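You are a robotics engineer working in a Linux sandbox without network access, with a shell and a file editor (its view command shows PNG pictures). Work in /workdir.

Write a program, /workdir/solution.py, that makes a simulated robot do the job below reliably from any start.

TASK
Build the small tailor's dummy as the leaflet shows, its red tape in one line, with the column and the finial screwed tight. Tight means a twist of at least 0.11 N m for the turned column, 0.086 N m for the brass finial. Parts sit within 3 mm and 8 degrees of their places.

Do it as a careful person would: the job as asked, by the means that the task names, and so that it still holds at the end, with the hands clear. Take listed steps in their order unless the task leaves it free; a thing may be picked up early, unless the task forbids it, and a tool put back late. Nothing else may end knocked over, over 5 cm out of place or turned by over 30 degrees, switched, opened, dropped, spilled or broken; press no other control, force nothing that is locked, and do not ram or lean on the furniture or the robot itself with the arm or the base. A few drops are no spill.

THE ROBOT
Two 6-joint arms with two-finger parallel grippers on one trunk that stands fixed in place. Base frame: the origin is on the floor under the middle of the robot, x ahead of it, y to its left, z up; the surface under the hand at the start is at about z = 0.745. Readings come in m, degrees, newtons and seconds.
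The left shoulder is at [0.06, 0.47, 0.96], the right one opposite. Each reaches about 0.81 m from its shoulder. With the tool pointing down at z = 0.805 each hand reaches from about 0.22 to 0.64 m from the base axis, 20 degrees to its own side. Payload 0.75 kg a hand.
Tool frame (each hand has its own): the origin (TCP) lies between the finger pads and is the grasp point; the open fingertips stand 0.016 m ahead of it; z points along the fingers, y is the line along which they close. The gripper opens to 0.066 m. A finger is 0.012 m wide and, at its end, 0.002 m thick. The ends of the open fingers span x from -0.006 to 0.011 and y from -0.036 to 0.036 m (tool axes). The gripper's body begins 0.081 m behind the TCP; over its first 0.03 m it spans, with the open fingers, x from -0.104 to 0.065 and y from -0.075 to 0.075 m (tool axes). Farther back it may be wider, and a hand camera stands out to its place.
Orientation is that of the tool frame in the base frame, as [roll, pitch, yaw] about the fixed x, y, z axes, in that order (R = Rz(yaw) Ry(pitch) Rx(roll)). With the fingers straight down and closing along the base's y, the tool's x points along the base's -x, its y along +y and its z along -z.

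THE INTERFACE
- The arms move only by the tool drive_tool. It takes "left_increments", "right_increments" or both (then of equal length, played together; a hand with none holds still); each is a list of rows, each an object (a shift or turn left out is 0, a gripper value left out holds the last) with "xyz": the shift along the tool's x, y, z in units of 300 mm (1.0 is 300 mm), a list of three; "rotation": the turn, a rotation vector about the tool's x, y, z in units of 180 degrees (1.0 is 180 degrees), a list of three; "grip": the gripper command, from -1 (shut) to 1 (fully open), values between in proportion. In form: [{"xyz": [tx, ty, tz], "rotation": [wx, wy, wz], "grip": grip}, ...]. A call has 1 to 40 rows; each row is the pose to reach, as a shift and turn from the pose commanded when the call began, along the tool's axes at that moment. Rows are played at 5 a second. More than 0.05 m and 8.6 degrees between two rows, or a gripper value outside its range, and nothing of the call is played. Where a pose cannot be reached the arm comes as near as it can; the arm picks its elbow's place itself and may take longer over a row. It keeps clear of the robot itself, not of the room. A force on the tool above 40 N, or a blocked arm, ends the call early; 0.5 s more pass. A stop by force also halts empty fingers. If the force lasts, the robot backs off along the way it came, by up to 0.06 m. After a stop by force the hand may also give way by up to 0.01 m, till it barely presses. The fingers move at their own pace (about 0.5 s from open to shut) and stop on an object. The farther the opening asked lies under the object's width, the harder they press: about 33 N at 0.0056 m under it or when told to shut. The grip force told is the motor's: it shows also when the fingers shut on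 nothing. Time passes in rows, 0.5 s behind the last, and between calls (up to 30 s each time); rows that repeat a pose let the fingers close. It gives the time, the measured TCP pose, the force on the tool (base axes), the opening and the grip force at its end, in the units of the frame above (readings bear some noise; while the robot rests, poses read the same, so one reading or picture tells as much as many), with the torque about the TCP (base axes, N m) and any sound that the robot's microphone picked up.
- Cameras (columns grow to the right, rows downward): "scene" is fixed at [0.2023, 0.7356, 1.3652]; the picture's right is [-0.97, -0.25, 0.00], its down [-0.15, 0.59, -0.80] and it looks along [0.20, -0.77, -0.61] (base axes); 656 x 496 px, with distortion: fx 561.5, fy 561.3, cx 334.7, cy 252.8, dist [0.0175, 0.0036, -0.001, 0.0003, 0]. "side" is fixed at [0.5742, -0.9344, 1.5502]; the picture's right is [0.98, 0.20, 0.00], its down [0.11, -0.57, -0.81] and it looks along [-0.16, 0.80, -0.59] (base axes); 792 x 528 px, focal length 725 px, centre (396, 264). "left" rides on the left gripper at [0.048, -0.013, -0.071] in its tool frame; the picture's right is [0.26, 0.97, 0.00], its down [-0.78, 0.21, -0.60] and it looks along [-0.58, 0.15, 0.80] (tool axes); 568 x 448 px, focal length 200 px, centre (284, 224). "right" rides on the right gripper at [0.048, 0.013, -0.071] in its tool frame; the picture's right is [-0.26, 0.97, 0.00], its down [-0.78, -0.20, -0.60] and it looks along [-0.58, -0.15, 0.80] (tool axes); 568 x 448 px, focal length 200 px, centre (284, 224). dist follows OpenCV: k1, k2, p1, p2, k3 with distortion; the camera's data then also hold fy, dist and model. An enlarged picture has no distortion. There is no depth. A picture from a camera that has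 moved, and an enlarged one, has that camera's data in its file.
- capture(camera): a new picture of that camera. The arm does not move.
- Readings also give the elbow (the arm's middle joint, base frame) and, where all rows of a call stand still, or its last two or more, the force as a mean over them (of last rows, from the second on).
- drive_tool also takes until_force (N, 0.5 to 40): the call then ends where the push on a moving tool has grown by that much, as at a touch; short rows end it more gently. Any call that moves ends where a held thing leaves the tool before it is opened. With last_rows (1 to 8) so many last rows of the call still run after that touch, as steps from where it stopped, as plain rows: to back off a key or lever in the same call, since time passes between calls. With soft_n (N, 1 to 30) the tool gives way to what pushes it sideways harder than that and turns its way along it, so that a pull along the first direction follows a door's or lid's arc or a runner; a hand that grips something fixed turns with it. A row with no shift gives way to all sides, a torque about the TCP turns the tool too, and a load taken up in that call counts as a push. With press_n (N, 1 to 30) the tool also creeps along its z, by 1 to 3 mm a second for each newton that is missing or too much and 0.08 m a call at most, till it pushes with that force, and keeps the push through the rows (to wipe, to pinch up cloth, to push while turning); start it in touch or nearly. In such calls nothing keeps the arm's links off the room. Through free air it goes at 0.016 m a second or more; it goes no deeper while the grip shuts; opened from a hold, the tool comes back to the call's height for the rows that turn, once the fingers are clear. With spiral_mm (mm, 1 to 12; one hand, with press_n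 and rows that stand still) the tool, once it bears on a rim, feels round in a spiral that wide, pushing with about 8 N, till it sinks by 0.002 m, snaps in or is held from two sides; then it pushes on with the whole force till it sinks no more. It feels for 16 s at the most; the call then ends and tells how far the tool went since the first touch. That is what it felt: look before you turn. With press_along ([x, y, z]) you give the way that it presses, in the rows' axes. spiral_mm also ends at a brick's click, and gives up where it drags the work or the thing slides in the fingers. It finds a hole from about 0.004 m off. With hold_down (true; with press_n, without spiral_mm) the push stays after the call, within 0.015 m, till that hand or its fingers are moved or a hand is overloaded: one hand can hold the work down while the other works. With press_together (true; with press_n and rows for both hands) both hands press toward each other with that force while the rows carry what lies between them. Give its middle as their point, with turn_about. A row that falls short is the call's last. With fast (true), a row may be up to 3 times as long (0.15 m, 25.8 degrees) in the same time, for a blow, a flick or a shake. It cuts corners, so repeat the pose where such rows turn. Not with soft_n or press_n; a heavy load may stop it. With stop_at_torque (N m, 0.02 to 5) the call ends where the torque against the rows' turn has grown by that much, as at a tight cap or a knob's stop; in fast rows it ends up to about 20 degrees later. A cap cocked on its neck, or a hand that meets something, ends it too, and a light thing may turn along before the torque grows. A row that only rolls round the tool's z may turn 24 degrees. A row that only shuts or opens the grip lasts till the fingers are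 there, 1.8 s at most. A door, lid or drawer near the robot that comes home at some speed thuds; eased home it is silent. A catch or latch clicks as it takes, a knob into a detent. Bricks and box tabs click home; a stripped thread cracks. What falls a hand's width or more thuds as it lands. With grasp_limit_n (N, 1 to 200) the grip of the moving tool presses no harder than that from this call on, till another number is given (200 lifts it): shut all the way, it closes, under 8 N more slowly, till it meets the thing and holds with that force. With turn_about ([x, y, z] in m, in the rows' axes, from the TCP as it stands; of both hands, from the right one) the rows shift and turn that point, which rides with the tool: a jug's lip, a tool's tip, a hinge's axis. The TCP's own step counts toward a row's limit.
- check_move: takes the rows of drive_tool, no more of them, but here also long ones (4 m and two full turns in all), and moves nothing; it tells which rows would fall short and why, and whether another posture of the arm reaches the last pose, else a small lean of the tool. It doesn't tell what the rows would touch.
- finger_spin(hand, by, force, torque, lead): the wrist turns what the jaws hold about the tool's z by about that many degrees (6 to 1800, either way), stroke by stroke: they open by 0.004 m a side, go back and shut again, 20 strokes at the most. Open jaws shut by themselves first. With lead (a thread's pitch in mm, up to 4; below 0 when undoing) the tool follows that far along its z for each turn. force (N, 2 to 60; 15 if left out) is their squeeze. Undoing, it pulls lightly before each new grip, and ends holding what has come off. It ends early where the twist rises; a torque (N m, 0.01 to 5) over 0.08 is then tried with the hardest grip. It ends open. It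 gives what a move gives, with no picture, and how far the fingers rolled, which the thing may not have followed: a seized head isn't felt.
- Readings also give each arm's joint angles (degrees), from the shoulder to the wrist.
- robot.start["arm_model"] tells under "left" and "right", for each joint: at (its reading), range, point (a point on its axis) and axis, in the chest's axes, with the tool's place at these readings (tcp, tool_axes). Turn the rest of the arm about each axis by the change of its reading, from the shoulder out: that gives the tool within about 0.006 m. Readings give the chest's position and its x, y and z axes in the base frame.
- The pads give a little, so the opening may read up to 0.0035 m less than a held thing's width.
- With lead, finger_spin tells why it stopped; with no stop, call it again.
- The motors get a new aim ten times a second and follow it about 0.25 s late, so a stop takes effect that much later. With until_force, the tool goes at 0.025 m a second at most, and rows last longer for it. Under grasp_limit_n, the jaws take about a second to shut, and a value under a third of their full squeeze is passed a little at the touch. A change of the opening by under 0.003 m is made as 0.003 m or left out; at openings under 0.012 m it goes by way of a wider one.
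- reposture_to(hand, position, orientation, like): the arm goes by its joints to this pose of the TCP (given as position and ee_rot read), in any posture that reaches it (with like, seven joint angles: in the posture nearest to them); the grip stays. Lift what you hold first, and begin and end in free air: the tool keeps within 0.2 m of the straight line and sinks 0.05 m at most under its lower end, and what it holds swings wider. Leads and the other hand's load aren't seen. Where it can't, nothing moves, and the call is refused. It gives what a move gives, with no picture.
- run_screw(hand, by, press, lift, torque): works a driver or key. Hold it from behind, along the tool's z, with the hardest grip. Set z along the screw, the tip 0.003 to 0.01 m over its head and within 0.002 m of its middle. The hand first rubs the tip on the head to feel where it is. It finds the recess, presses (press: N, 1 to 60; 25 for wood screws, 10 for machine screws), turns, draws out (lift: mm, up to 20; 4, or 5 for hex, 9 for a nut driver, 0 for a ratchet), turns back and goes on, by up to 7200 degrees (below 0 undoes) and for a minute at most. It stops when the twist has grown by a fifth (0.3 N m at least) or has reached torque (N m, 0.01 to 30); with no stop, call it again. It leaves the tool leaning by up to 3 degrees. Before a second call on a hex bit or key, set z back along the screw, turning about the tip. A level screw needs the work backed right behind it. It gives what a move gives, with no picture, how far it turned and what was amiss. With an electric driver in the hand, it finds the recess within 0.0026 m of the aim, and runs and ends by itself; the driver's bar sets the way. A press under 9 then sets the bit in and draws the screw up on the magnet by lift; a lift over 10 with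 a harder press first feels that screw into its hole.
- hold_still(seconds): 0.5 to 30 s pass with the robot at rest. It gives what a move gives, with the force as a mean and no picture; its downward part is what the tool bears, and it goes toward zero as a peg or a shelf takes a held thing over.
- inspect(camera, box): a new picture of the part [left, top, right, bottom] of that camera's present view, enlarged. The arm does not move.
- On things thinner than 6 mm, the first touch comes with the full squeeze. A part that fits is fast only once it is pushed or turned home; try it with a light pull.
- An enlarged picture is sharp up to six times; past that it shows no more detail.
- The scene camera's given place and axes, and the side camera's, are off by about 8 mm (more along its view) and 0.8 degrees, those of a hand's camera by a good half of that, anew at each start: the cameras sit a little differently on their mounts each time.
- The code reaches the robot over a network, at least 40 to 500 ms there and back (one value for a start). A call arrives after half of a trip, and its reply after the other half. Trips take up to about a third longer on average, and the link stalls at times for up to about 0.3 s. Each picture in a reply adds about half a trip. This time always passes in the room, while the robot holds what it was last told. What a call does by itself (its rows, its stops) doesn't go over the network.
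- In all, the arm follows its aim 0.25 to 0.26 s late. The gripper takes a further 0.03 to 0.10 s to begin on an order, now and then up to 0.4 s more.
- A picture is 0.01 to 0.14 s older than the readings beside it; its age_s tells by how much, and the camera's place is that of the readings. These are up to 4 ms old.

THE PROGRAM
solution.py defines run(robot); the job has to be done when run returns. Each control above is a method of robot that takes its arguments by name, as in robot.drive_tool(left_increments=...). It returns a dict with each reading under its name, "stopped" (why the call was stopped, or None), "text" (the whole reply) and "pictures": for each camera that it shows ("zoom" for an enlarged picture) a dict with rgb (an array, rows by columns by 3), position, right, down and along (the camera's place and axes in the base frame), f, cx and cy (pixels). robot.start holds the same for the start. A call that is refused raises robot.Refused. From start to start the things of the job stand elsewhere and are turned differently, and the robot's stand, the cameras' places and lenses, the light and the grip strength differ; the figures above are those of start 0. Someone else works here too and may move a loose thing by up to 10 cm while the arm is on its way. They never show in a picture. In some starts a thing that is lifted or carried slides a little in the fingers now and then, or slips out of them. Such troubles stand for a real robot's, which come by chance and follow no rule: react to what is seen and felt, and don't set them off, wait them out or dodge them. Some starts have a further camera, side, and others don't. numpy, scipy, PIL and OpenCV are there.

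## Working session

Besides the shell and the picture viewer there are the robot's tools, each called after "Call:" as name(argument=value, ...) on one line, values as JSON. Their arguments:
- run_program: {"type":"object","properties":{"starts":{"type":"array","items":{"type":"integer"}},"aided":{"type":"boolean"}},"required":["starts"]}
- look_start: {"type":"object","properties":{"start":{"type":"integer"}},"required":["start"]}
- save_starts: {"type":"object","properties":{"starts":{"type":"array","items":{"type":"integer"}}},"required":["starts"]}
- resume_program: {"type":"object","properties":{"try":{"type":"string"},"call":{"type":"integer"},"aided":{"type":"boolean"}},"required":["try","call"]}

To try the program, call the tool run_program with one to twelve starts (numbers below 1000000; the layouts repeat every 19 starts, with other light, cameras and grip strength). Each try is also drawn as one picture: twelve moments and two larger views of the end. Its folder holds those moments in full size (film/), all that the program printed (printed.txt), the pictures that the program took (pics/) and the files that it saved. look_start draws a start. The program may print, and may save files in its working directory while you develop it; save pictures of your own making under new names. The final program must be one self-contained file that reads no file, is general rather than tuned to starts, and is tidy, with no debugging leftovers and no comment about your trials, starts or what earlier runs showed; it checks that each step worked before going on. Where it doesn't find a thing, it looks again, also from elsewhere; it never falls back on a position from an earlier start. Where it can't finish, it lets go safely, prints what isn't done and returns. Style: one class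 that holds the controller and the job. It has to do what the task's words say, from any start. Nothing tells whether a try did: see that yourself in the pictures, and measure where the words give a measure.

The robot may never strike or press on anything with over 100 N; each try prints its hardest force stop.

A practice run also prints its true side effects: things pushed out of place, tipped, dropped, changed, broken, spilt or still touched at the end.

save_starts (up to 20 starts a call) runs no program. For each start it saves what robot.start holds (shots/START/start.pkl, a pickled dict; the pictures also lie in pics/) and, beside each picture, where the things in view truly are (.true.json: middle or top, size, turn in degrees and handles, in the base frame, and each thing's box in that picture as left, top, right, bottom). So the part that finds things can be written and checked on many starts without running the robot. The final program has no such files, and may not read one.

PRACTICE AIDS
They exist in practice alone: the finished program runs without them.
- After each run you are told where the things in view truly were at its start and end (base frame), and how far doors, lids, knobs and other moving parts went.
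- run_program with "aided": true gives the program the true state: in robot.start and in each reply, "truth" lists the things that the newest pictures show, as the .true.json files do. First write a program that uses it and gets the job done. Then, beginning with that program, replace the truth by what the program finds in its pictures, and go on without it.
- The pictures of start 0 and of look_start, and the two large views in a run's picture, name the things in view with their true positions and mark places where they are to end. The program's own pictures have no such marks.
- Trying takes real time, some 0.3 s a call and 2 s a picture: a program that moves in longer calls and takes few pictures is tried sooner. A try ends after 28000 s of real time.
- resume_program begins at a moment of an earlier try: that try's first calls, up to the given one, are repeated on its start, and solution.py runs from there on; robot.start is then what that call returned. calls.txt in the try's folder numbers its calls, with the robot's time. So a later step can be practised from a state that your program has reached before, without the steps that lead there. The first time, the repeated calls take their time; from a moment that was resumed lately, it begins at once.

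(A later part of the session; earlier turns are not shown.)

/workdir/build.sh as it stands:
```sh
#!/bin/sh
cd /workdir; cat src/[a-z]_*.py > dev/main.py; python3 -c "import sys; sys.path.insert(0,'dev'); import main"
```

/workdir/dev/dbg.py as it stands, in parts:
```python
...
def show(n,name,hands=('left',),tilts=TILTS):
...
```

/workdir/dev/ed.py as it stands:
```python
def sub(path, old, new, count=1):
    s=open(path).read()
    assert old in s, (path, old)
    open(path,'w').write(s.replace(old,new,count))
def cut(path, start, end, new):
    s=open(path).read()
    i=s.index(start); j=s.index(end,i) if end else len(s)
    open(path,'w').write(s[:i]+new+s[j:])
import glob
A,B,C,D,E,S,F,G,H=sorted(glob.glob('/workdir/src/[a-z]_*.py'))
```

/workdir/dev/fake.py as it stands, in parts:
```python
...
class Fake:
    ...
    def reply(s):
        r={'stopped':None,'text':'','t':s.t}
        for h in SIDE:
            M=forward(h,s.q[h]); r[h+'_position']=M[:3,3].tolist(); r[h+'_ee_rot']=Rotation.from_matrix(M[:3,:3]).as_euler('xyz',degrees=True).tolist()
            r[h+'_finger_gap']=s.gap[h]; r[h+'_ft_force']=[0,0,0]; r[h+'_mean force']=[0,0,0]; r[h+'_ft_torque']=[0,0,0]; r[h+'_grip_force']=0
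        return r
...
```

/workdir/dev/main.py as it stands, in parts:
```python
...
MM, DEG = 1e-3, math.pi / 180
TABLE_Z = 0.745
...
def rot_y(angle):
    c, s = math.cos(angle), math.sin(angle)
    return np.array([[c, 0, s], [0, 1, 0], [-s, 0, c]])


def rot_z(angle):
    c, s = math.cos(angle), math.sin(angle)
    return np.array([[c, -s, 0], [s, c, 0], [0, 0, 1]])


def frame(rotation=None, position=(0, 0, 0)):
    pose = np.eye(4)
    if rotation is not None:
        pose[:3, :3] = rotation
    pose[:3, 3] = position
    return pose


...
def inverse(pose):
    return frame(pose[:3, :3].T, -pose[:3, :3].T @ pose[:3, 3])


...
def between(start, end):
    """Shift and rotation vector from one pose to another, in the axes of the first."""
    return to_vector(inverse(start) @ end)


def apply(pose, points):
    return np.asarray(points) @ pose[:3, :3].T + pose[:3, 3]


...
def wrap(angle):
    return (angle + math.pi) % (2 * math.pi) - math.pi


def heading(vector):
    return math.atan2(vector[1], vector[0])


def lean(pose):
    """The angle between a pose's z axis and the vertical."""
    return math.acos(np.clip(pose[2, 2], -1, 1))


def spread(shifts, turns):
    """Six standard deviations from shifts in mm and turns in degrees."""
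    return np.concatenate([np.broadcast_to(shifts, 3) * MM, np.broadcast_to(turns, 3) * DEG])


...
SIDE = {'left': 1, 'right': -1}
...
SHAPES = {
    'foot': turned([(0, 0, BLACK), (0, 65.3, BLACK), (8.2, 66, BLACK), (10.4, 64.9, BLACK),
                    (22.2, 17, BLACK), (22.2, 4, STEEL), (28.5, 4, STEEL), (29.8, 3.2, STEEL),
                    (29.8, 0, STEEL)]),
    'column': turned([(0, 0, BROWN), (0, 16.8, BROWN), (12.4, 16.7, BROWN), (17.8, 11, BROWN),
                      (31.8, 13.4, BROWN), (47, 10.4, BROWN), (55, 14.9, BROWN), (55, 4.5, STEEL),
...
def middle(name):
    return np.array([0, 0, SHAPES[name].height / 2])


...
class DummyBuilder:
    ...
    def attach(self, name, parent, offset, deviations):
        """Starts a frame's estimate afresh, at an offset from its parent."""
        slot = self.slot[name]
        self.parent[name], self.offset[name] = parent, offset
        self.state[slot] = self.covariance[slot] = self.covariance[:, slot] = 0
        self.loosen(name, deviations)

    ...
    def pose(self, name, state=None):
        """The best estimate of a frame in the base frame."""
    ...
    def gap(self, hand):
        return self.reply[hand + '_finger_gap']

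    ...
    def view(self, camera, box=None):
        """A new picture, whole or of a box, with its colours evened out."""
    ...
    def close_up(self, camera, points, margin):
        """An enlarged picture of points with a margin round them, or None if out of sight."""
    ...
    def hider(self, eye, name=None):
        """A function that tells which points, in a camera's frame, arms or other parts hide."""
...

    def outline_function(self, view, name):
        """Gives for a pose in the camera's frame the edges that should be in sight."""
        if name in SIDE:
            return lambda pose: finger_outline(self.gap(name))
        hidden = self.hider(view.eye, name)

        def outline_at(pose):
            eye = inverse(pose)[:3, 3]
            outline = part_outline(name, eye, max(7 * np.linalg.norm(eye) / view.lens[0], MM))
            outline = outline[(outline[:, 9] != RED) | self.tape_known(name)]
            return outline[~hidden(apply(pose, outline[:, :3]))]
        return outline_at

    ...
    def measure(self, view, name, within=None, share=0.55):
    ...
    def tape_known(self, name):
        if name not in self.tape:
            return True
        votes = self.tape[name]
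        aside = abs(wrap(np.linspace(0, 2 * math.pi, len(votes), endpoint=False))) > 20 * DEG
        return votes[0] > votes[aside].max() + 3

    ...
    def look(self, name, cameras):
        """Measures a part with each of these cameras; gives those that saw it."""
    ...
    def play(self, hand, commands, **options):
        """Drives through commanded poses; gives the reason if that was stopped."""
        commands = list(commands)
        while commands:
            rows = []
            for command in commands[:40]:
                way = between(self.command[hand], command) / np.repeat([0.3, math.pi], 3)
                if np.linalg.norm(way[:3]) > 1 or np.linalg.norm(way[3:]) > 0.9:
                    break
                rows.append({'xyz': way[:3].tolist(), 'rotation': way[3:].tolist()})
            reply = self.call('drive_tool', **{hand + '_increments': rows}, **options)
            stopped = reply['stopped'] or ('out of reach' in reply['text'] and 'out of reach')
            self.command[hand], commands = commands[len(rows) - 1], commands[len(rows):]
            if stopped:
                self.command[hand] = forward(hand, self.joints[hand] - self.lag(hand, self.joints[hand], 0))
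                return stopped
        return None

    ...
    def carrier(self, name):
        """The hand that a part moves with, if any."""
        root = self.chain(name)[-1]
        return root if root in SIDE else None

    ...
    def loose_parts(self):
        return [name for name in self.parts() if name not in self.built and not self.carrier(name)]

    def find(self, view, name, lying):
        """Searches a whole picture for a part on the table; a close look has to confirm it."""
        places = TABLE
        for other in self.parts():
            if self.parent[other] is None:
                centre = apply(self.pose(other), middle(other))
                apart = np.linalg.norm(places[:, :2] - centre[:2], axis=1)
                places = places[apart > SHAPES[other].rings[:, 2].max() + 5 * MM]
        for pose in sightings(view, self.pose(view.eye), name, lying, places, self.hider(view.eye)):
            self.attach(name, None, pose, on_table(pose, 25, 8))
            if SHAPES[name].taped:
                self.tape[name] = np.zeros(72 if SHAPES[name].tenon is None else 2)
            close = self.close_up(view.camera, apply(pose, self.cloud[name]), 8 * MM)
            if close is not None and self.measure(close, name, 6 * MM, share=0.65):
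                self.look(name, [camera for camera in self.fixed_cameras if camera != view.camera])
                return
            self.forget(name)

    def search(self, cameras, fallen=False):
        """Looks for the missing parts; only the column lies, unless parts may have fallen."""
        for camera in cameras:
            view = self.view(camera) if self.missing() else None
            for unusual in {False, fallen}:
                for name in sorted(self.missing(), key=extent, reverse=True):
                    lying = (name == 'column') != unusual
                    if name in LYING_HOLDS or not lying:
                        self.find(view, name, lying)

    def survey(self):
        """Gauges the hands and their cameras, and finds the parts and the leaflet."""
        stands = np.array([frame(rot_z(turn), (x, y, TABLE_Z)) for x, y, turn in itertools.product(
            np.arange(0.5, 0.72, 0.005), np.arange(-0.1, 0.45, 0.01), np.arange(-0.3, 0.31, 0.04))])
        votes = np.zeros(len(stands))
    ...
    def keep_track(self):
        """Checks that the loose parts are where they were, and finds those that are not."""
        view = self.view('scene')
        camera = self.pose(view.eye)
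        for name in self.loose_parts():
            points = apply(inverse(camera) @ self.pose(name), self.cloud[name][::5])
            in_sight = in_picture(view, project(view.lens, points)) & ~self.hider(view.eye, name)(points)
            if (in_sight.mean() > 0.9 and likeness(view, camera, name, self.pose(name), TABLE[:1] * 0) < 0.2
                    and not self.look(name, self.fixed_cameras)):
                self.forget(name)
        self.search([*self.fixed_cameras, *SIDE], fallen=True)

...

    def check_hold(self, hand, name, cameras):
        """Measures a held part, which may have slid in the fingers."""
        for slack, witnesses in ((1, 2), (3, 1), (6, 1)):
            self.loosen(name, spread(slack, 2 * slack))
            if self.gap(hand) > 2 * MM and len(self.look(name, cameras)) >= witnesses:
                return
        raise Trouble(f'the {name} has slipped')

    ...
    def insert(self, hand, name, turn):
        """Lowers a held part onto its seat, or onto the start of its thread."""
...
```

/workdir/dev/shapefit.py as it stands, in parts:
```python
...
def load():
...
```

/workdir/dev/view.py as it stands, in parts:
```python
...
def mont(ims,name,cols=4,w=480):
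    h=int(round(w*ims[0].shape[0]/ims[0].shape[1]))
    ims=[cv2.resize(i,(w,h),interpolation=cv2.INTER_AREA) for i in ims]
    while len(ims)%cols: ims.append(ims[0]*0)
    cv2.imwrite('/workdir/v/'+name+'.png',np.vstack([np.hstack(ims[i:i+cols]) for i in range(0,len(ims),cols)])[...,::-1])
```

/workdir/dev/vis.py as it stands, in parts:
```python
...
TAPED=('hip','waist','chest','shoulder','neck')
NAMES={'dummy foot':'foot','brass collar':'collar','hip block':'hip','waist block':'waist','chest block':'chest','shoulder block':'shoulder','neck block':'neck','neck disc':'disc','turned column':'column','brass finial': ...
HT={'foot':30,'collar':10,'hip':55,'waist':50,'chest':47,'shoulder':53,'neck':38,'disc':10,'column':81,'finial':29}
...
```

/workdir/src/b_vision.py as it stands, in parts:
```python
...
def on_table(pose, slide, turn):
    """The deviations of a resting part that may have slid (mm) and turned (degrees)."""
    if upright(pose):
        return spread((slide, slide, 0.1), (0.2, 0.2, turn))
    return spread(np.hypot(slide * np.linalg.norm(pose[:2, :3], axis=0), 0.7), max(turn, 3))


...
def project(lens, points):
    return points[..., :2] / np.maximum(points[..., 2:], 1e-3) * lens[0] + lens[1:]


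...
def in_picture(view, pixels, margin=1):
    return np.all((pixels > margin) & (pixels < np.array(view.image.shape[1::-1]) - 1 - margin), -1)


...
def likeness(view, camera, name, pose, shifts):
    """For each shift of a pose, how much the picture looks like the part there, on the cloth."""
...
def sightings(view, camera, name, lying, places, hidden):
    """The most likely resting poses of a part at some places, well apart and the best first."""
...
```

View /workdir/start0/pics/000_scene.png

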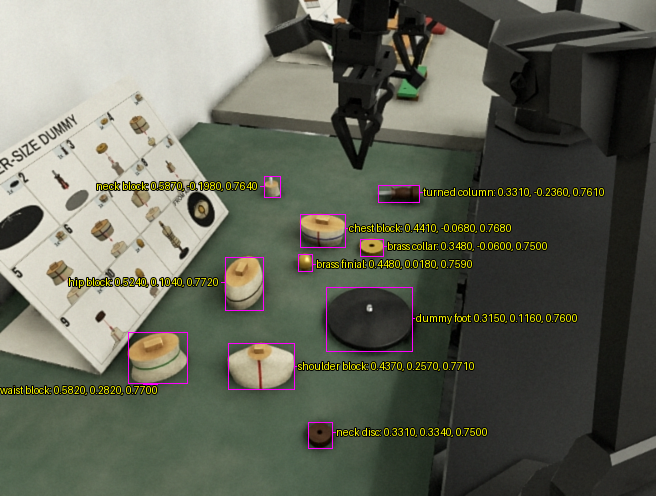

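```bash
cd /workdir; ls runs | tail -5; ls runs/024_start0; cat solution.py | head -40; python3 - <<'E'
import json
print(json.dumps(json.load(open('shots/0/pics/000_scene.true.json')))[:1500])
E
```

```text
020_start0
021_start0
022_start0
023_start0
024_start0
calls.txt
film
film.png
o
pics
printed.txt
solution.py
texts.txt
import sys; sys.path.insert(0,'/workdir/dev')
from exp2 import *
class X(E2):
    def st(s):
        T=s.robot.truth
        return ' '.join('%s %.0f'%(n[:3],T[n]['yaw']) for n in ('hip','waist','chest','shoulder','neck','disc','finial'))+' z %s tilt %s %s'%(T['finial']['centre'],T['finial']['tilt'],T['shoulder']['tilt'])
    def job(s):
        h='left'; n='finial'
        s.reposture(h,s.joints[h])
        for c in s.fixed_cameras: s.robot.capture(camera=c)
        s.reseed(); s.say(s.joints[h]/DEG,s.st())
        P0=s.pose(h).copy()
        s.roll(h,184,8,0); s.say(s.st())
        s.grip(h,0.036)
        s.reposture('right',s.joints['right'])
        for c in s.fixed_cameras: s.robot.capture(camera=c)
        s.reseed()
        g='right'
        s.grip(g,0.02); s.look_at_fingers(g); s.grip(g,0.066); s.look_at_fingers(g)
        def hold():
            S=s.pose('shoulder'); a=heading(S[:,0]); b=heading(S[:3,3]-SHOULDER[g])
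            if abs(wrap(a-b))>np.pi/2: a+=np.pi
            return frame(rot_z(a)@rot_y(-np.pi/2)@DOWN,apply(S,[0,0,0.018]))@shift(z=-0.005)
        print(s.joints_for(g,hold())/DEG, s.joints[g]/DEG)
        s.move(g,hold()@shift(z=-0.09))
        for m in ('chest','shoulder'): s.say(s.look(m,[g]+s.fixed_cameras),s.err(m))
        s.move(g,hold()@shift(z=-0.05)); s.say(s.look('shoulder',[g]),s.err('shoulder'))
        s.move(g,hold()); s.settle(g,hold()); s.say(s.st())
        s.grip(g,0,15); s.say('held',s.gap(g),s.reply['right_grip_force'],s.st())
        q=s.joints[h].copy(); q[5]=0
        s.move_joints(h,[q],0.11); s.settle(h,frame(s.pose(h)[:3,:3],P0[:3,3]),0.6*MM)
        s.grip(h,0,200); s.say('regrip',s.gap(h),s.st())
        for k in range(22):
            s.roll(h,3,1); s.call('hold_still',seconds=0.6)
            s.say(k,round(s.joints[h][5]/DEG,1),round(solve_arm(h,s.command[h])[5]/DEG,1),s.st(),s.reply['left_ft_torque'][2],s.reply['right_ft_torque'][2],[l for l in s.reply['text'].split('\n') if 'sound' in l or 'crack' in l])
def run(robot):
    launch(X,resumed(robot))
{"time_s": 0.0, "things": [{"name": "dummy foot", "centre": [0.315, 0.116, 0.76], "size": [0.132, 0.132, 0.03], "yaw": -161.0, "tilt": 0, "foot_top_z": [0.745, 0.775], "box": [326, 287, 412, 351]}, {"name": "brass collar", "centre": [0.348, -0.06, 0.75], "size": [0.043, 0.043, 0.01], "yaw": -157.0, "tilt": 0, "foot_top_z": [0.745, 0.755], "box": [360, 239, 383, 256]}, {"name": "hip block", "centre": [0.524, 0.104, 0.772], "size": [0.087, 0.055, 0.055], "yaw": 91.0, "tilt": 0, "foot_top_z": [0.745, 0.8], "box": [225, 257, 263, 310]}, {"name": "waist block", "centre": [0.582, 0.282, 0.77], "size": [0.077, 0.05, 0.05], "yaw": 42.0, "tilt": 0, "foot_top_z": [0.745, 0.795], "box": [128, 332, 187,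 383]}, {"name": "chest block", "centre": [0.441, -0.068, 0.768], "size": [0.082, 0.056, 0.047], "yaw": -179.0, "tilt": 0, "foot_top_z": [0.745, 0.792], "box": [300, 214, 345, 247]}, {"name": "shoulder block", "centre": [0.437, 0.257, 0.771], "size": [0.091, 0.054, 0.053], "yaw": -163.0, "tilt": 0, "foot_top_z": [0.745, 0.798], "box": [228, 343, 294, 389]}, {"name": "neck block", "centre": [0.587, -0.198, 0.764], "size": [0.033, 0.03, 0.038], "yaw": 20.0, "tilt": 0, "foot_top_z": [0.745, 0.783], "box": [264, 176, 280, 197]}, {"name": "neck disc", "centre": [0.331, 0.334, 0.75], "size": [0.032, 0.032, 0.01], "yaw": 170.0, "tilt": 0, "foot_top_z": [0.745, 0.755], "box": [308, 422, 332, 448]}, {"name": "turned column", "centre": [0.331, -0.236, 0.761], "size": [0.035, 0.035, 0.081], "yaw": 11
```

```bash
cd /workdir; cat > dev/harness.py <<'E'
"""Dev helpers: truth comparison, picture overlays."""
import pickle, time, traceback, os
from main import *
import main
np.set_printoptions(precision=2,suppress=True,linewidth=170)
NAMES={'dummy foot':'foot','brass collar':'collar','hip block':'hip','waist block':'waist','chest block':'chest','shoulder block':'shoulder','neck block':'neck','neck disc':'disc','turned column':'column','brass finial':'finial'}
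AXIS={'hip':-1.0,'waist':-0.5,'chest':2.6,'shoulder':2.0}
def truepose(t):
    n=NAMES[t['name']]
    R=rot_z(t['yaw']*DEG)
    if n=='column' and t['tilt']>45: R=R@rot_y(t['tilt']*DEG)
    return frame(R,np.array(t['centre'])-R[:,2]*SHAPES[n].height/2+R[:,1]*AXIS.get(n,0)*MM)
class Spy:
    def __init__(s,robot):
        s.r=robot; s.start=robot.start; s.Refused=robot.Refused; s.truth={}; s.other={}; s.n=0; s.age={}; s.take(robot.start); s.texts=[]; s.log=lambda *a:None
    def take(s,r):
        for t in r.get('truth') or []:
            if t['name'] in NAMES: s.truth[NAMES[t['name']]]=t; s.age[NAMES[t['name']]]=s.n
            else: s.other[t['name']]=t
    def __getattr__(s,n):
        f=getattr(s.r,n)
        def g(**k):
            try: r=f(**k)
            except s.Refused as e: s.n+=1; s.log('REFUSED',n,e); raise
            s.n+=1; s.take(r); s.texts.append((s.n,n,{a:(b if 'increments' not in a else len(b)) for a,b in k.items()},r.get('text')))
            if r.get('stopped'): s.log('STOPPED',r['stopped'])
            for l in (r.get('text') or '').split('\n'):
                if 'sound' in l.lower() or 'thud' in l or 'crack' in l: s.log('SOUND',l)
            return r
        return g
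def mm(v): return np.round(np.r_[v[:3]/MM,v[3:]/DEG],1)
def short(v): return '('+','.join('%g'%x for x in v)+')'
class Dev(DummyBuilder):
    verbose=False; keep=False
    def __init__(s,robot):
        s.shots=0; s.file=None
        super().__init__(Spy(robot))
        s.robot.log=s.note
    def note(s,*a):
        if s.file is None: s.file=open('log.txt','w')
        print('[%d t%.0f]'%(s.robot.n,s.reply['t']),*a,file=s.file,flush=True)
    def say(s,*a): print('[%d t%.0f]'%(s.robot.n,s.reply['t']),*a); s.note(*a)
    def seed(s,name):
        s.attach(name,None,truepose(s.robot.truth[name]),spread((1,1,.1),(.2,.2,3)) if name!='column' or s.robot.truth[name]['tilt']<45 else spread((.3,1,1),(3,1,1)))
    def err(s,name):
        t=s.robot.truth.get(name)
        if t is None or name not in s.parent: return None
        P=s.pose(name); c=apply(P,middle(name)-[0,AXIS.get(name,0)*MM,0])
        return np.round(np.r_[(c-t['centre'])/MM,wrap(heading(P[:,0])-t['yaw']*DEG)/DEG if SHAPES[name].taped and t['tilt']<45 else wrap(heading(P[:,2])-t['yaw']*DEG)/DEG if t['tilt']>45 else 0,lean(P)/DEG-t['tilt']],1)
    def es(s,name):
        e=s.err(name); return name+(short(e) if e is not None else '?')
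    def tr(s,name):
        t=s.robot.truth.get(name); return '%s %s yaw %s tilt %s'%(name,t['centre'],t['yaw'],t['tilt']) if t else name+'?'
    def fit(s,view,name,within=None):
        f=super().fit(view,name,within); s.shots+=1
        s.note('     fit %d %s %s'%(s.shots,view.camera,name),None if f is None else 'n %d share %.2f sur %.1f'%(f.count,f.share,f.surprise),s.es(name) if name in SHAPES else '')
        bad=f is None or f.count<22 or f.share<(0.65 if within else .55) or f.surprise>30
        if s.keep or bad:
            im=np.clip(view.image,0,255).astype(np.uint8).copy()
            if f is not None:
                for u,g in zip(f.pixels,f.good): cv2.circle(im,(int(round(u[0])),int(round(u[1]))),1,(0,255,255) if g else (255,0,255),-1)
            os.makedirs('o',exist_ok=True); cv2.imwrite('o/%03d_%s_%s.jpg'%(s.shots,view.camera,name),im[...,::-1])
        return f
    def finish(s):
        open('texts.txt','w').write('\n'.join('%s %s %s\n%s'%t for t in s.robot.texts))
class Logged(Dev):
    def job(s): s.run()
    def find(s,view,name,lying):
        super().find(view,name,lying)
        if name in s.parent:
            e=s.err(name); s.note('found',view.camera,s.es(name),'lying' if lying else '')
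            if e is not None and np.abs(e[:3]).max()>25: s.say('FALSE FIND',view.camera,s.es(name))
    def survey(s):
        super().survey()
        t=s.robot.other.get('leaflet'); c=s.leaflet[:43].mean(0); d=s.leaflet[42]-s.leaflet[0]
        le='' if t is None else short(np.round(np.r_[(c-apply(frame(rot_z((t['yaw']+90)*DEG),[*t['centre'][:2],TABLE_Z]),[-.0965,0,0]))[:2]/MM,heading(d)/DEG-t['yaw']-180]))
        s.note('survey',*[s.es(n)+('' if s.tape_known(n) else '*') for n in SHAPES])
        odd=[s.es(n)+('' if s.tape_known(n) else '*') for n in SHAPES if n not in s.parent or not s.tape_known(n) or s.err(n) is not None and (np.abs(s.err(n)[:3]).max()>4 or abs(s.err(n)[3])>6)]
        s.say('survey',*odd,'leaflet',le,'cpu %.0f'%time.process_time())
    def forget(s,name):
        if traceback.extract_stack(limit=2)[0].name!='find': s.say('forget',s.es(name),traceback.extract_stack(limit=2)[0].name)
        super().forget(name)
    def watch(s,h,*a,**k):
        r=super().watch(h,*a,**k); s.note('watch',h,r); return r
    def take_hold(s,n,g):
        s.note('take',g.hand,g.tilt,s.es(n),s.tr(n)); super().take_hold(n,g); s.note('held gap %.1f'%(s.gap(g.hand)/MM),s.es(n),s.tr(n))
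    def check_hold(s,h,n,c):
        a=inverse(s.pose(h))@s.pose(n); e=s.es(n)
        try: super().check_hold(h,n,c)
        finally: s.note('check_hold',e,'->',s.es(n),'moved',short(mm(between(a,inverse(s.pose(h))@s.pose(n)))),'gap %.1f'%(s.gap(h)/MM))
    def put(s,h,n,P):
        s.note('put',n,P[:3,3]); super().put(h,n,P); s.note('put done',s.es(n),s.tr(n))
    def slide_foot(s,g,w): super().slide_foot(g,w); s.note('slid',s.es('foot'),s.tr('foot'))
    def misfit(s,n):
        m=super().misfit(n); s.note('misfit',n,'aside %.1f above %.1f lean %.1f turn %.1f'%(m.aside/MM,m.above/MM,m.lean/DEG,m.turn/DEG),s.es(n),s.tr(n),[s.reply[h+'_ft_force'] for h in SIDE if s.carrier(n)==h]); return m
    def twist(s,h,r):
        t=super().twist(h,r); s.note('   twist',r,'%.3f'%t,'q6 %.0f'%(s.joints[h][5]/DEG)); return t
    def regrip(s,n): super().regrip(n); s.note('regrip',s.es(n),s.tr(n),s.tr('shoulder' if n=='finial' else 'foot'))
    def add(s,n):
        s.note('ADD',n); super().add(n); s.note('added',s.es(n),s.tr(n))
    def recover(s,*a):
        import sys; e=sys.exc_info()[1]
        s.say('recover',repr(e),' < '.join('%s:%d'%(f.name,f.lineno) for f in traceback.extract_tb(e.__traceback__)[::-1][:7]) if e else ''); super().recover(*a)
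    def finish(s):
        super().finish(); s.say('end cpu %.0f'%time.process_time(),' '.join('%s %.0f'%(n[:3],s.robot.truth[n]['yaw']) for n in ('hip','waist','chest','shoulder','neck') if n in s.robot.truth))
def launch(cls,robot):
    b=cls(robot)
    try: b.job()
    except Exception as e: b.say('EXC',repr(e),' < '.join('%s:%d'%(f.name,f.lineno) for f in traceback.extract_tb(e.__traceback__)[::-1][:7]))
    finally: b.finish()
E
cat > dev/sol_full.py <<'E'
import sys; sys.path.insert(0,'/workdir/dev')
from harness import *
def run(robot):
    launch(Logged,robot)
E
cat > dev/sol_survey.py <<'E'
import sys; sys.path.insert(0,'/workdir/dev')
from harness import *
class X(Logged):
    keep=True
    def job(s): s.survey()
def run(robot):
    launch(X,robot)
E
cat > lg.sh <<'E'
#!/bin/sh
# lg.sh RUN [pattern] : log without fits and twists
d=$(ls -d /workdir/runs/$1* | tail -1); grep -v -e ' fit ' -e ' twist ' $d/log.txt | cut -c1-${2:-200}
E
chmod +x lg.sh; ./build.sh; cp dev/sol_survey.py solution.py
```

```text
(no output)
```

Call:
run_program(starts=[0,1], aided=true)

```text
start 0: the program ran to its end; ended at 254 s after 275 calls; force stops 0; side effects: none; picture: runs/025_start0/film.png
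truly, at the start (base frame, m): dummy foot middle [0.315, 0.116, 0.76], turned -161.0 degrees; brass collar middle [0.348, -0.06, 0.75], turned -157.0 degrees; hip block middle [0.524, 0.104, 0.772], turned 91.0 degrees; waist block middle [0.582, 0.282, 0.77], turned 42.0 degrees; chest block middle [0.441, -0.068, 0.768], turned -179.0 degrees; shoulder block middle [0.437, 0.257, 0.771], turned -163.0 degrees; neck block middle [0.587, -0.198, 0.764], turned 20.0 degrees; neck disc middle [0.331, 0.334, 0.75], turned 170.0 degrees; turned column middle [0.331, -0.236, 0.761], turned 11.0 degrees; brass finial middle [0.448, 0.018, 0.759], turned -146.0 degrees
truly, at the end (base frame, m): dummy foot middle [0.315, 0.116, 0.76], turned -161.0 degrees; brass collar middle [0.348, -0.06, 0.75], turned -157.0 degrees; hip block middle [0.524, 0.104, 0.772], turned 91.0 degrees; waist block middle [0.582, 0.282, 0.77], turned 42.0 degrees; chest block middle [0.441, -0.068, 0.768], turned -179.0 degrees; shoulder block middle [0.437, 0.257, 0.771], turned -163.0 degrees; neck block middle [0.587, -0.198, 0.764], turned 20.0 degrees; neck disc middle [0.331, 0.334, 0.75], turned 170.0 degrees; turned column middle [0.331, -0.236, 0.761], turned 11.0 degrees; brass finial middle [0.448, 0.018, 0.759], turned -146.0 degrees
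[275 t231] survey chest?* shoulder?* leaflet (-3,-6,-0) cpu 66
[275 t231] end cpu 66 hip 91 wai 42 che -179 sho -163 nec 20

start 1: the program ran to its end; ended at 210 s after 245 calls; force stops 0; side effects: none; picture: runs/025_start1/film.png
truly, at the start (base frame, m): dummy foot middle [0.43, 0.02, 0.76], turned 121.0 degrees; brass collar middle [0.452, 0.192, 0.75], turned 172.0 degrees; hip block middle [0.584, 0.027, 0.772], turned 89.0 degrees; waist block middle [0.54, 0.286, 0.77], turned -161.0 degrees; chest block middle [0.325, -0.157, 0.768], turned 159.0 degrees; shoulder block middle [0.661, 0.39, 0.771], turned -141.0 degrees; neck block middle [0.521, 0.172, 0.764], turned -78.0 degrees; neck disc middle [0.613, 0.157, 0.75], turned 43.0 degrees; turned column middle [0.499, -0.212, 0.761], turned 148.0 degrees; brass finial middle [0.394, 0.24, 0.759], turned 114.0 degrees
truly, at the end (base frame, m): dummy foot middle [0.43, 0.02, 0.76], turned 121.0 degrees; brass collar middle [0.452, 0.192, 0.75], turned 172.0 degrees; hip block middle [0.584, 0.027, 0.772], turned 89.0 degrees; waist block middle [0.54, 0.286, 0.77], turned -161.0 degrees; chest block middle [0.325, -0.157, 0.768], turned 159.0 degrees; shoulder block middle [0.661, 0.39, 0.771], turned -141.0 degrees; neck block middle [0.521, 0.172, 0.764], turned -78.0 degrees; neck disc middle [0.613, 0.157, 0.75], turned 43.0 degrees; turned column middle [0.499, -0.212, 0.761], turned 148.0 degrees; brass finial middle [0.394, 0.24, 0.759], turned 114.0 degrees
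[216 t176] FALSE FIND scene shoulder(-121.5,-96.7,0.5,-14.3,0)
[245 t198] survey waist?* shoulder(-121.4,-96.7,0.5,-14.2,0) leaflet  cpu 47
[245 t198] end cpu 47 hip 89 wai -161 che 159 sho -141 nec -78
```

```bash
cd /workdir; cut -c1-150 runs/025_start0/log.txt | head -120
```

```text
[3 t3]      fit 1 left left n 70 share 0.97 sur 0.9 
[5 t5]      fit 2 left left n 68 share 0.96 sur 0.1 
[8 t9]      fit 3 right right n 50 share 0.69 sur 1.4 
[10 t11]      fit 4 right right n 66 share 0.97 sur 5.7 
[12 t11]      fit 5 scene foot n 97 share 0.82 sur 0.8 foot(-5,-11,-0.1,0,0)
[13 t11]      fit 6 side foot n 89 share 0.80 sur 0.1 foot(-2.9,-5.3,-0.1,0,0)
[13 t11] found scene foot(-3.6,-4.9,-0.1,0,0) 
[14 t11]      fit 7 scene hip n 219 share 0.87 sur 0.3 hip(0,-4,0.5,-1,0)
[15 t11]      fit 8 side hip n 185 share 0.81 sur 0.3 hip(-1.8,-4.3,0.5,-0,0)
[15 t11] found scene hip(-2.6,-2.3,0.5,0.1,0) 
[16 t11]      fit 9 scene shoulder n 56 share 0.31 sur 0.8 shoulder(-1.5,-3.9,0.5,178,0)
[17 t11]      fit 10 scene shoulder n 19 share 0.11 sur 0.8 shoulder(134.7,27,0.5,-137,0)
[18 t11]      fit 11 scene shoulder n 11 share 0.06 sur 0.1 shoulder(-20.1,-326.5,0.5,-92,0)
[19 t11]      fit 12 scene shoulder n 6 share 0.04 sur 0.0 shoulder(69.9,-122.5,0.5,-122,0)
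[20 t11]      fit 13 scene shoulder n 6 share 0.04 sur 0.3 shoulder(144.9,-456.5,0.5,-92,0)
[21 t11]      fit 14 scene waist n 254 share 0.95 sur 0.2 waist(-2.4,-1.6,0,3,0)
[22 t11]      fit 15 side waist n 229 share 0.90 sur 0.2 waist(-1.9,-2.4,0,-0.2,0)
[22 t11] found scene waist(-1.2,-3.1,0,-0.1,0) 
[23 t11]      fit 16 scene column n 74 share 0.65 sur 0.7 column(-1,-4,-0.9,4,0)
[24 t11]      fit 17 side column n 107 share 0.70 sur 1.1 column(-2.7,-6.8,-0.4,1.1,-0.7)
[24 t11] found scene column(-1.8,-3.6,0.2,0.8,-0.5) lying
[25 t11]      fit 18 scene chest n 116 share 0.49 sur 0.3 chest(-1,0.4,0.5,179,0)
[26 t11]      fit 19 scene chest n 37 share 0.15 sur 1.8 chest(-5.3,325.5,0.5,-166,0)
[27 t11]      fit 20 scene chest None chest(121.6,323,0.5,-91,0)
[28 t11]      fit 21 scene chest None chest(66.5,138.7,0.5,-76,0)
[29 t11]      fit 22 scene chest None chest(114,180.4,0.5,179,0)
[30 t11]      fit 23 scene neck n 89 share 0.94 sur 0.6 neck(-2,-2,0,-20,0)
[31 t11]      fit 24 side neck n 117 share 0.91 sur 1.2 neck(-0.8,-2.6,0,-14.4,0)
[31 t11] found scene neck(-0.7,-3.6,-0,1.5,0) 
[32 t11]      fit 25 scene collar n 75 share 0.85 sur 0.0 collar(-3,0,0,0,0)
[33 t11]      fit 26 side collar n 66 share 0.71 sur 0.3 collar(-1.3,-2.5,0,0,0)
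[33 t11] found scene collar(-1.4,-2.8,-0,0,0) 
[34 t11]      fit 27 scene finial n 58 share 0.95 sur 0.1 finial(-3,-3,0.5,0,0)
[35 t11]      fit 28 side finial n 52 share 0.84 sur 0.1 finial(-1.1,-2.6,0.5,0,0)
[35 t11] found scene finial(-1.1,-2.5,0.5,0,0) 
[36 t11]      fit 29 scene disc n 75 share 0.86 sur 0.2 disc(-1,1,-0.2,0,0)
[37 t11]      fit 30 side disc n 55 share 0.96 sur 1.1 disc(-0.8,-1.8,-0.3,0,0)
[37 t11] found scene disc(-0.7,-1.5,-0.3,0,0) 
[39 t11]      fit 31 side shoulder n 77 share 0.52 sur 1.6 shoulder(-1,-8.7,0.5,-167,0)
[40 t11]      fit 32 side shoulder n 12 share 0.10 sur 0.2 shoulder(134.9,-6.5,0.5,-92,0)
[41 t11]      fit 33 side shoulder None shoulder(30,33,0.5,-107,0)
[42 t11]      fit 34 side shoulder n 7 share 0.04 sur 0.2 shoulder(-15.1,-331.5,0.5,-92,0)
[43 t11]      fit 35 side shoulder n 13 share 0.10 sur 0.1 shoulder(94.4,-195.6,0.5,-62,0)
[44 t11]      fit 36 side chest n 111 share 0.45 sur 0.1 chest(-1,-4.6,0.5,179,0)
[45 t11]      fit 37 side chest n 31 share 0.13 sur 0.3 chest(-6,320.4,0.5,179,0)
[46 t11]      fit 38 side chest n 12 share 0.06 sur 0.1 chest(110.8,344.8,0.5,-46,0)
[47 t11]      fit 39 side chest None chest(56.5,188.7,0.5,-76,0)
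[48 t11]      fit 40 side chest n 6 share 0.03 sur 0.1 chest(16.5,362.3,0.5,-106,0)
[54 t59] watch left True
[55 t59]      fit 41 left foot n 59 share 0.95 sur 1.7 foot(-1.1,-1.7,-0.1,0,0)
[56 t59]      fit 42 left hip n 194 share 0.83 sur 1.6 hip(-1.6,-0.6,0.5,0.1,0)
[57 t59]      fit 43 left finial n 45 share 0.85 sur 1.6 finial(-0.7,0.8,0.5,0,0)
[59 t59]      fit 44 left shoulder n 52 share 0.36 sur 0.6 shoulder(-1.5,1.1,0.5,178,0)
[60 t59]      fit 45 left shoulder n 8 share 0.06 sur 0.1 shoulder(119.7,12,0.5,-137,0)
[61 t59]      fit 46 left shoulder None shoulder(64.7,-128,0.5,-137,0)
[62 t59]      fit 47 left shoulder n 13 share 0.13 sur 0.8 shoulder(139.7,-431,0.5,-77,0)
[63 t59]      fit 48 left shoulder None shoulder(69.7,-181,0.5,-77,0)
[64 t59]      fit 49 left chest None chest(1.5,328.7,0.5,-76,0)
[65 t59]      fit 50 left chest None chest(155.3,375.7,0.5,-151,0)
[66 t59]      fit 51 left chest None chest(131.6,323,0.5,-91,0)
[67 t59]      fit 52 left chest None chest(81.6,128,0.5,-91,0)
[68 t59]      fit 53 left chest None chest(106.3,206.7,0.5,-121,0)
[70 t59]      fit 54 scene shoulder n 56 share 0.31 sur 1.4 shoulder(-1.5,1.1,0.5,178,0)
[71 t59]      fit 55 scene shoulder None shoulder(134,51.3,0.5,-167,0)
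[72 t59]      fit 56 scene shoulder None shoulder(64.7,-128,0.5,-137,0)
[73 t59]      fit 57 scene shoulder None shoulder(44.7,-16,0.5,-77,0)
[74 t59]      fit 58 scene shoulder None shoulder(124.7,-1,0.5,-77,0)
[75 t59]      fit 59 scene chest n 20 share 0.08 sur 0.1 chest(-5.3,330.5,0.5,-166,0)
[76 t59]      fit 60 scene chest None chest(115.8,336.2,0.5,-136,0)
[77 t59]      fit 61 scene chest None chest(114,185.4,0.5,179,0)
[78 t59]      fit 62 scene chest None chest(71.6,133,0.5,-91,0)
[79 t59]      fit 63 scene chest n 19 share 0.17 sur 0.1 chest(-11,0.4,0.5,179,0)
[81 t59]      fit 64 side shoulder n 46 share 0.33 sur 1.3 shoulder(4,-3.7,0.5,-167,0)
[82 t59]      fit 65 side shoulder n 12 share 0.11 sur 0.0 shoulder(135,-2,0.5,-107,0)
[83 t59]      fit 66 side shoulder n 10 share 0.05 sur 0.2 shoulder(-10.1,-326.5,0.5,-92,0)
[84 t59]      fit 67 side shoulder n 7 share 0.05 sur 0.3 shoulder(24.9,43.5,0.5,-92,0)
[85 t59]      fit 68 side shoulder n 19 share 0.16 sur 0.2 shoulder(103.5,-185.1,0.5,-32,0)
[86 t59]      fit 69 side chest n 107 share 0.44 sur 0.1 chest(-1,0.4,0.5,179,0)
[87 t59]      fit 70 side chest n 32 share 0.14 sur 0.1 chest(0.3,325.7,0.5,-151,0)
[88 t59]      fit 71 side chest None chest(56.3,189.3,0.5,-61,0)
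[89 t59]      fit 72 side chest n 5 share 0.02 sur 0.0 chest(131.5,323.7,0.5,-76,0)
[90 t59]      fit 73 side chest None chest(111.3,196.7,0.5,-121,0)
[95 t95] watch left True
[96 t95]      fit 74 left waist n 169 share 0.91 sur 1.0 waist(0.1,1,0,-0.2,0)
[97 t95]      fit 75 left hip n 121 share 0.86 sur 0.5 hip(-0.6,0.4,0.5,0,0)
[99 t95]      fit 76 left shoulder None shoulder(39.7,-6,0.5,-77,0)
[100 t95]      fit 77 left shoulder None shoulder(69.9,-122.5,0.5,-122,0)
[101 t95]      fit 78 left shoulder n 7 share 0.06 sur 0.2 shoulder(119.4,36.6,0.5,-152,0)
[102 t95]      fit 79 left shoulder n 10 share 0.11 sur 0.2 shoulder(134.7,-11,0.5,-77,0)
[103 t95]      fit 80 left shoulder None shoulder(168.5,51.1,0.5,178,0)
[104 t95]      fit 81 left chest None chest(126.5,318.7,0.5,-76,0)
[105 t95]      fit 82 left chest None chest(120.3,165.3,0.5,-31,0)
[106 t95]      fit 83 left chest None chest(165.8,371.2,0.5,-136,0)
[108 t95]      fit 84 scene shoulder n 51 share 0.28 sur 0.3 shoulder(-1.5,1.1,0.5,178,0)
[109 t95]      fit 85 scene shoulder n 8 share 0.07 sur 0.0 shoulder(-15,-312,0.5,-107,0)
[110 t95]      fit 86 scene shoulder None shoulder(69.9,-122.5,0.5,-122,0)
[111 t95]      fit 87 scene shoulder n 8 share 0.06 sur 0.1 shoulder(134.7,52,0.5,-137,0)
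[112 t95]      fit 88 scene shoulder None shoulder(64.9,-176.5,0.5,-92,0)
[113 t95]      fit 89 scene chest n 41 share 0.30 sur 0.1 chest(-14.7,0.7,0.5,-151,0)
[114 t95]      fit 90 scene chest n 21 share 0.09 sur 0.3 chest(-5.3,330.5,0.5,-166,0)
[115 t95]      fit 91 scene chest None chest(116.3,331.7,0.5,-121,0)
[116 t95]      fit 92 scene chest None chest(66.5,137.3,0.5,-106,0)
[118 t95]      fit 93 side shoulder n 47 share 0.34 sur 1.2 shoulder(4,-3.7,0.5,-167,0)
[119 t95]      fit 94 side shoulder None shoulder(129.9,-1.5,0.5,-92,0)
[120 t95]      fit 95 side shoulder None shoulder(-5.1,-331.5,0.5,-92,0)
[121 t95]      fit 96 side shoulder n 6 share 0.04 sur 0.4 shoulder(24.9,43.5,0.5,-92,0)
[122 t95]      fit 97 side shoulder n 18 share 0.15 sur 0.2 shoulder(103.5,-185.1,0.5,-32,0)
[123 t95]      fit 98 side chest n 108 share 0.44 sur 0.1 chest(-1,0.4,0.5,179,0)
[124 t95]      fit 99 side chest n 31 share 0.13 sur 0.9 chest(-5.3,320.5,0.5,-166,0)
[125 t95]      fit 100 side chest n 14 share 0.07 sur 0.2 chest(110.8,349.8,0.5,-46,0)
[126 t95]      fit 101 side chest None chest(5.8,366.2,0.5,-136,0)
[127 t95]      fit 102 side chest None chest(56.3,189.3,0.5,-61,0)
[132 t126] watch left True
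[133 t126]      fit 103 left disc n 48 share 0.79 sur 1.4 disc(-0.4,1.5,-0.3,0,0)
[134 t126]      fit 104 left waist n 87 share 0.54 sur 0.6 waist(-0.2,-0.9,0,-0.2,0)
[136 t126]      fit 105 left shoulder n 28 share 0.36 sur 0.1 shoulder(3.5,-3.9,0.5,178,0)
[137 t126]      fit 106 left shoulder n 15 share 0.15 sur 0.3 shoulder(114.7,24,0.5,-77,0)
[138 t126]      fit 107 left shoulder None shoulder(-45.1,-7.5,0.5,-122,0)
[139 t126]      fit 108 left shoulder None shoulder(-25.3,37,0.5,-137,0)
[140 t126]      fit 109 left shoulder None shoulder(144.7,-16,0.5,-77,0)
```

```bash
cd /workdir; cat dev/view.py; python3 - <<'E'
import sys; sys.path.insert(0,'dev')
from view import *
import cv2,glob
fs=[glob.glob('runs/025_start0/o/%03d_*'%i)[0] for i in (9,18,31,36,7,14,44,16,5)]
mont([cv2.imread(f)[...,::-1] for f in fs],'a',3,500)
E
```

```text
import numpy as np, cv2
def mont(ims,name,cols=4,w=480):
    h=int(round(w*ims[0].shape[0]/ims[0].shape[1]))
    ims=[cv2.resize(i,(w,h),interpolation=cv2.INTER_AREA) for i in ims]
    while len(ims)%cols: ims.append(ims[0]*0)
    cv2.imwrite('/workdir/v/'+name+'.png',np.vstack([np.hstack(ims[i:i+cols]) for i in range(0,len(ims),cols)])[...,::-1])
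```

View /workdir/v/a.png

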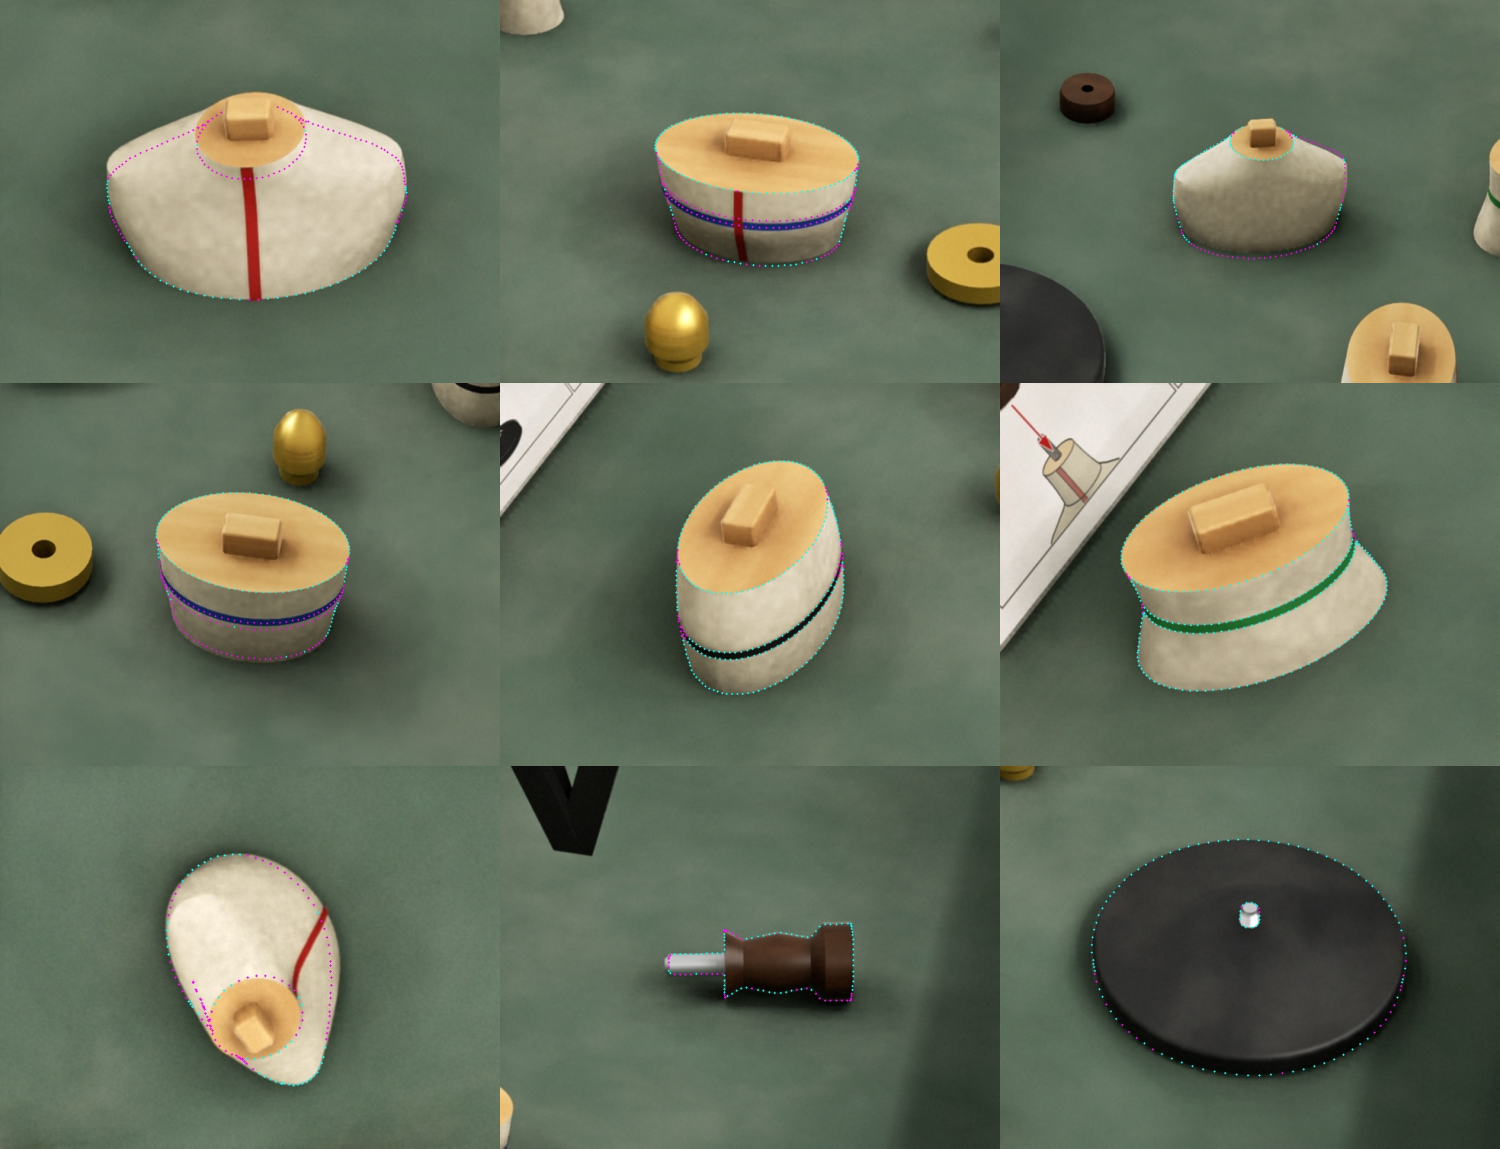

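```bash
cd /workdir; grep -e 'waist n' -e found -e FALSE runs/025_start1/log.txt | cut -c1-150 | awk '{ if ($0 !~ /share 0\.[0-2]/) print }' | head -60; grep -B3 FALSE runs/025_start1/log.txt
```

```text
[13 t11] found scene foot(-1.1,5.1,-0.1,0,0) 
[15 t11] found scene hip(-2.9,3,0.5,0.1,0) 
[27 t11] found scene column(-0.1,3.3,-0.3,-1,0.1) lying
[29 t11] found scene chest(-1.6,1.2,0.5,0.5,0) 
[31 t11] found scene neck(-0.5,3.3,-0,-0.4,0) 
[34 t11] found scene finial(-2,1,0.5,0,0) 
[36 t11] found scene disc(-0.6,0.9,-0.3,0,0) 
[43 t11]      fit 35 side waist n 127 share 0.49 sur 1.5 waist(-0.1,-0.5,0,176,0)
[62 t52]      fit 47 left waist n 90 share 0.43 sur 1.2 waist(-0.2,4.4,0,-169,0)
[69 t52] found left collar(1.5,1.4,0,0,0.1) 
[76 t52]      fit 60 scene waist n 104 share 0.52 sur 1.6 waist(-0.2,-0.6,0,-169,0)
[87 t52]      fit 70 side waist n 107 share 0.42 sur 1.0 waist(4.8,4.4,0,-169,0)
[104 t85]      fit 81 left waist n 67 share 0.40 sur 0.6 waist(-0.2,4.4,0,-169,0)
[114 t85]      fit 90 scene waist n 104 share 0.52 sur 1.5 waist(-0.2,-0.6,0,-169,0)
[124 t85]      fit 99 side waist n 125 share 0.49 sur 1.6 waist(-0.1,4.5,0,176,0)
[145 t114]      fit 113 scene waist n 106 share 0.53 sur 1.6 waist(-0.2,-0.6,0,-169,0)
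[155 t114]      fit 122 side waist n 127 share 0.49 sur 1.8 waist(-0.1,4.5,0,176,0)
[175 t146]      fit 133 right waist n 77 share 0.46 sur 0.9 waist(-0.1,4.5,0,176,0)
[186 t146]      fit 143 scene waist n 97 share 0.50 sur 5.3 waist(-0.4,4.4,0,-154,0)
[196 t146]      fit 152 side waist n 116 share 0.45 sur 1.0 waist(-0.1,4.5,0,176,0)
[216 t176] found scene shoulder(-121.5,-96.7,0.5,-14.3,0) 
[216 t176] FALSE FIND scene shoulder(-121.5,-96.7,0.5,-14.3,0)
[215 t176]      fit 164 scene shoulder n 35 share 0.85 sur 1.3 shoulder(-125,-121.7,0.5,171,0)
[216 t176]      fit 165 side shoulder n 17 share 0.10 sur 3.7 shoulder(-121.5,-96.7,0.5,-14.3,0)
[216 t176] found scene shoulder(-121.5,-96.7,0.5,-14.3,0) 
[216 t176] FALSE FIND scene shoulder(-121.5,-96.7,0.5,-14.3,0)
```

```bash
cd /workdir; python3 - <<'E'
import sys; sys.path.insert(0,'dev')
from ed import *
cut(S,"        for pose in sightings(view","    def search(",'''        for pose in sightings(view, self.pose(view.eye), name, lying, places, self.hider(view.eye)):
            close = self.close_up(view.camera, apply(pose, self.cloud[name]), 8 * MM)
            if close is not None and self.recognise(close, name, pose):
                self.look(name, [camera for camera in self.fixed_cameras if camera != view.camera])
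                return

    def recognise(self, view, name, pose):
        """Takes a part into the filter if a close look shows it near a pose, either way round."""
        def match(pose):
            self.attach(name, None, pose, on_table(pose, 25, 8))
            fit = self.fit(view, name, 6 * MM) if self.in_sight(view, name) > 0.7 else None
            return 0 if fit is None else fit.count

        oval = SHAPES[name].tenon is not None
        if SHAPES[name].taped:
            self.tape[name] = np.zeros(2 if oval else 72)
        if oval:
            pose = max(pose, pose @ frame(rot_z(math.pi)), key=match)
        if match(pose) and self.measure(view, name, 6 * MM, share=0.65):
            return True
        self.forget(name)
        return False

''')
sub(C,"    def outline_function(",'''    def in_sight(self, view, name):
        """The share of a part that a picture should show."""
        points = apply(inverse(self.pose(view.eye)) @ self.pose(name), self.cloud[name][::5])
        shown = in_picture(view, project(view.lens, points))
        return np.mean(shown & ~self.hider(view.eye, name)(points))

    def outline_function(''')
cut(S,"        camera = self.pose(view.eye)\n        for name in self.loose_parts","                self.forget(name)\n        self.search([*self.fixed",'''        for name in self.loose_parts():
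            if (self.in_sight(view, name) > 0.9
                    and likeness(view, self.pose(view.eye), name, self.pose(name), np.zeros((1, 3))) < 0.2
                    and not self.look(name, self.fixed_cameras)):
''')
sub('dev/harness.py',"name!='find'","name!='recognise'")
E
./build.sh; sed -i 's/keep=True/keep=False/' solution.py
```

```text
(no output)
```

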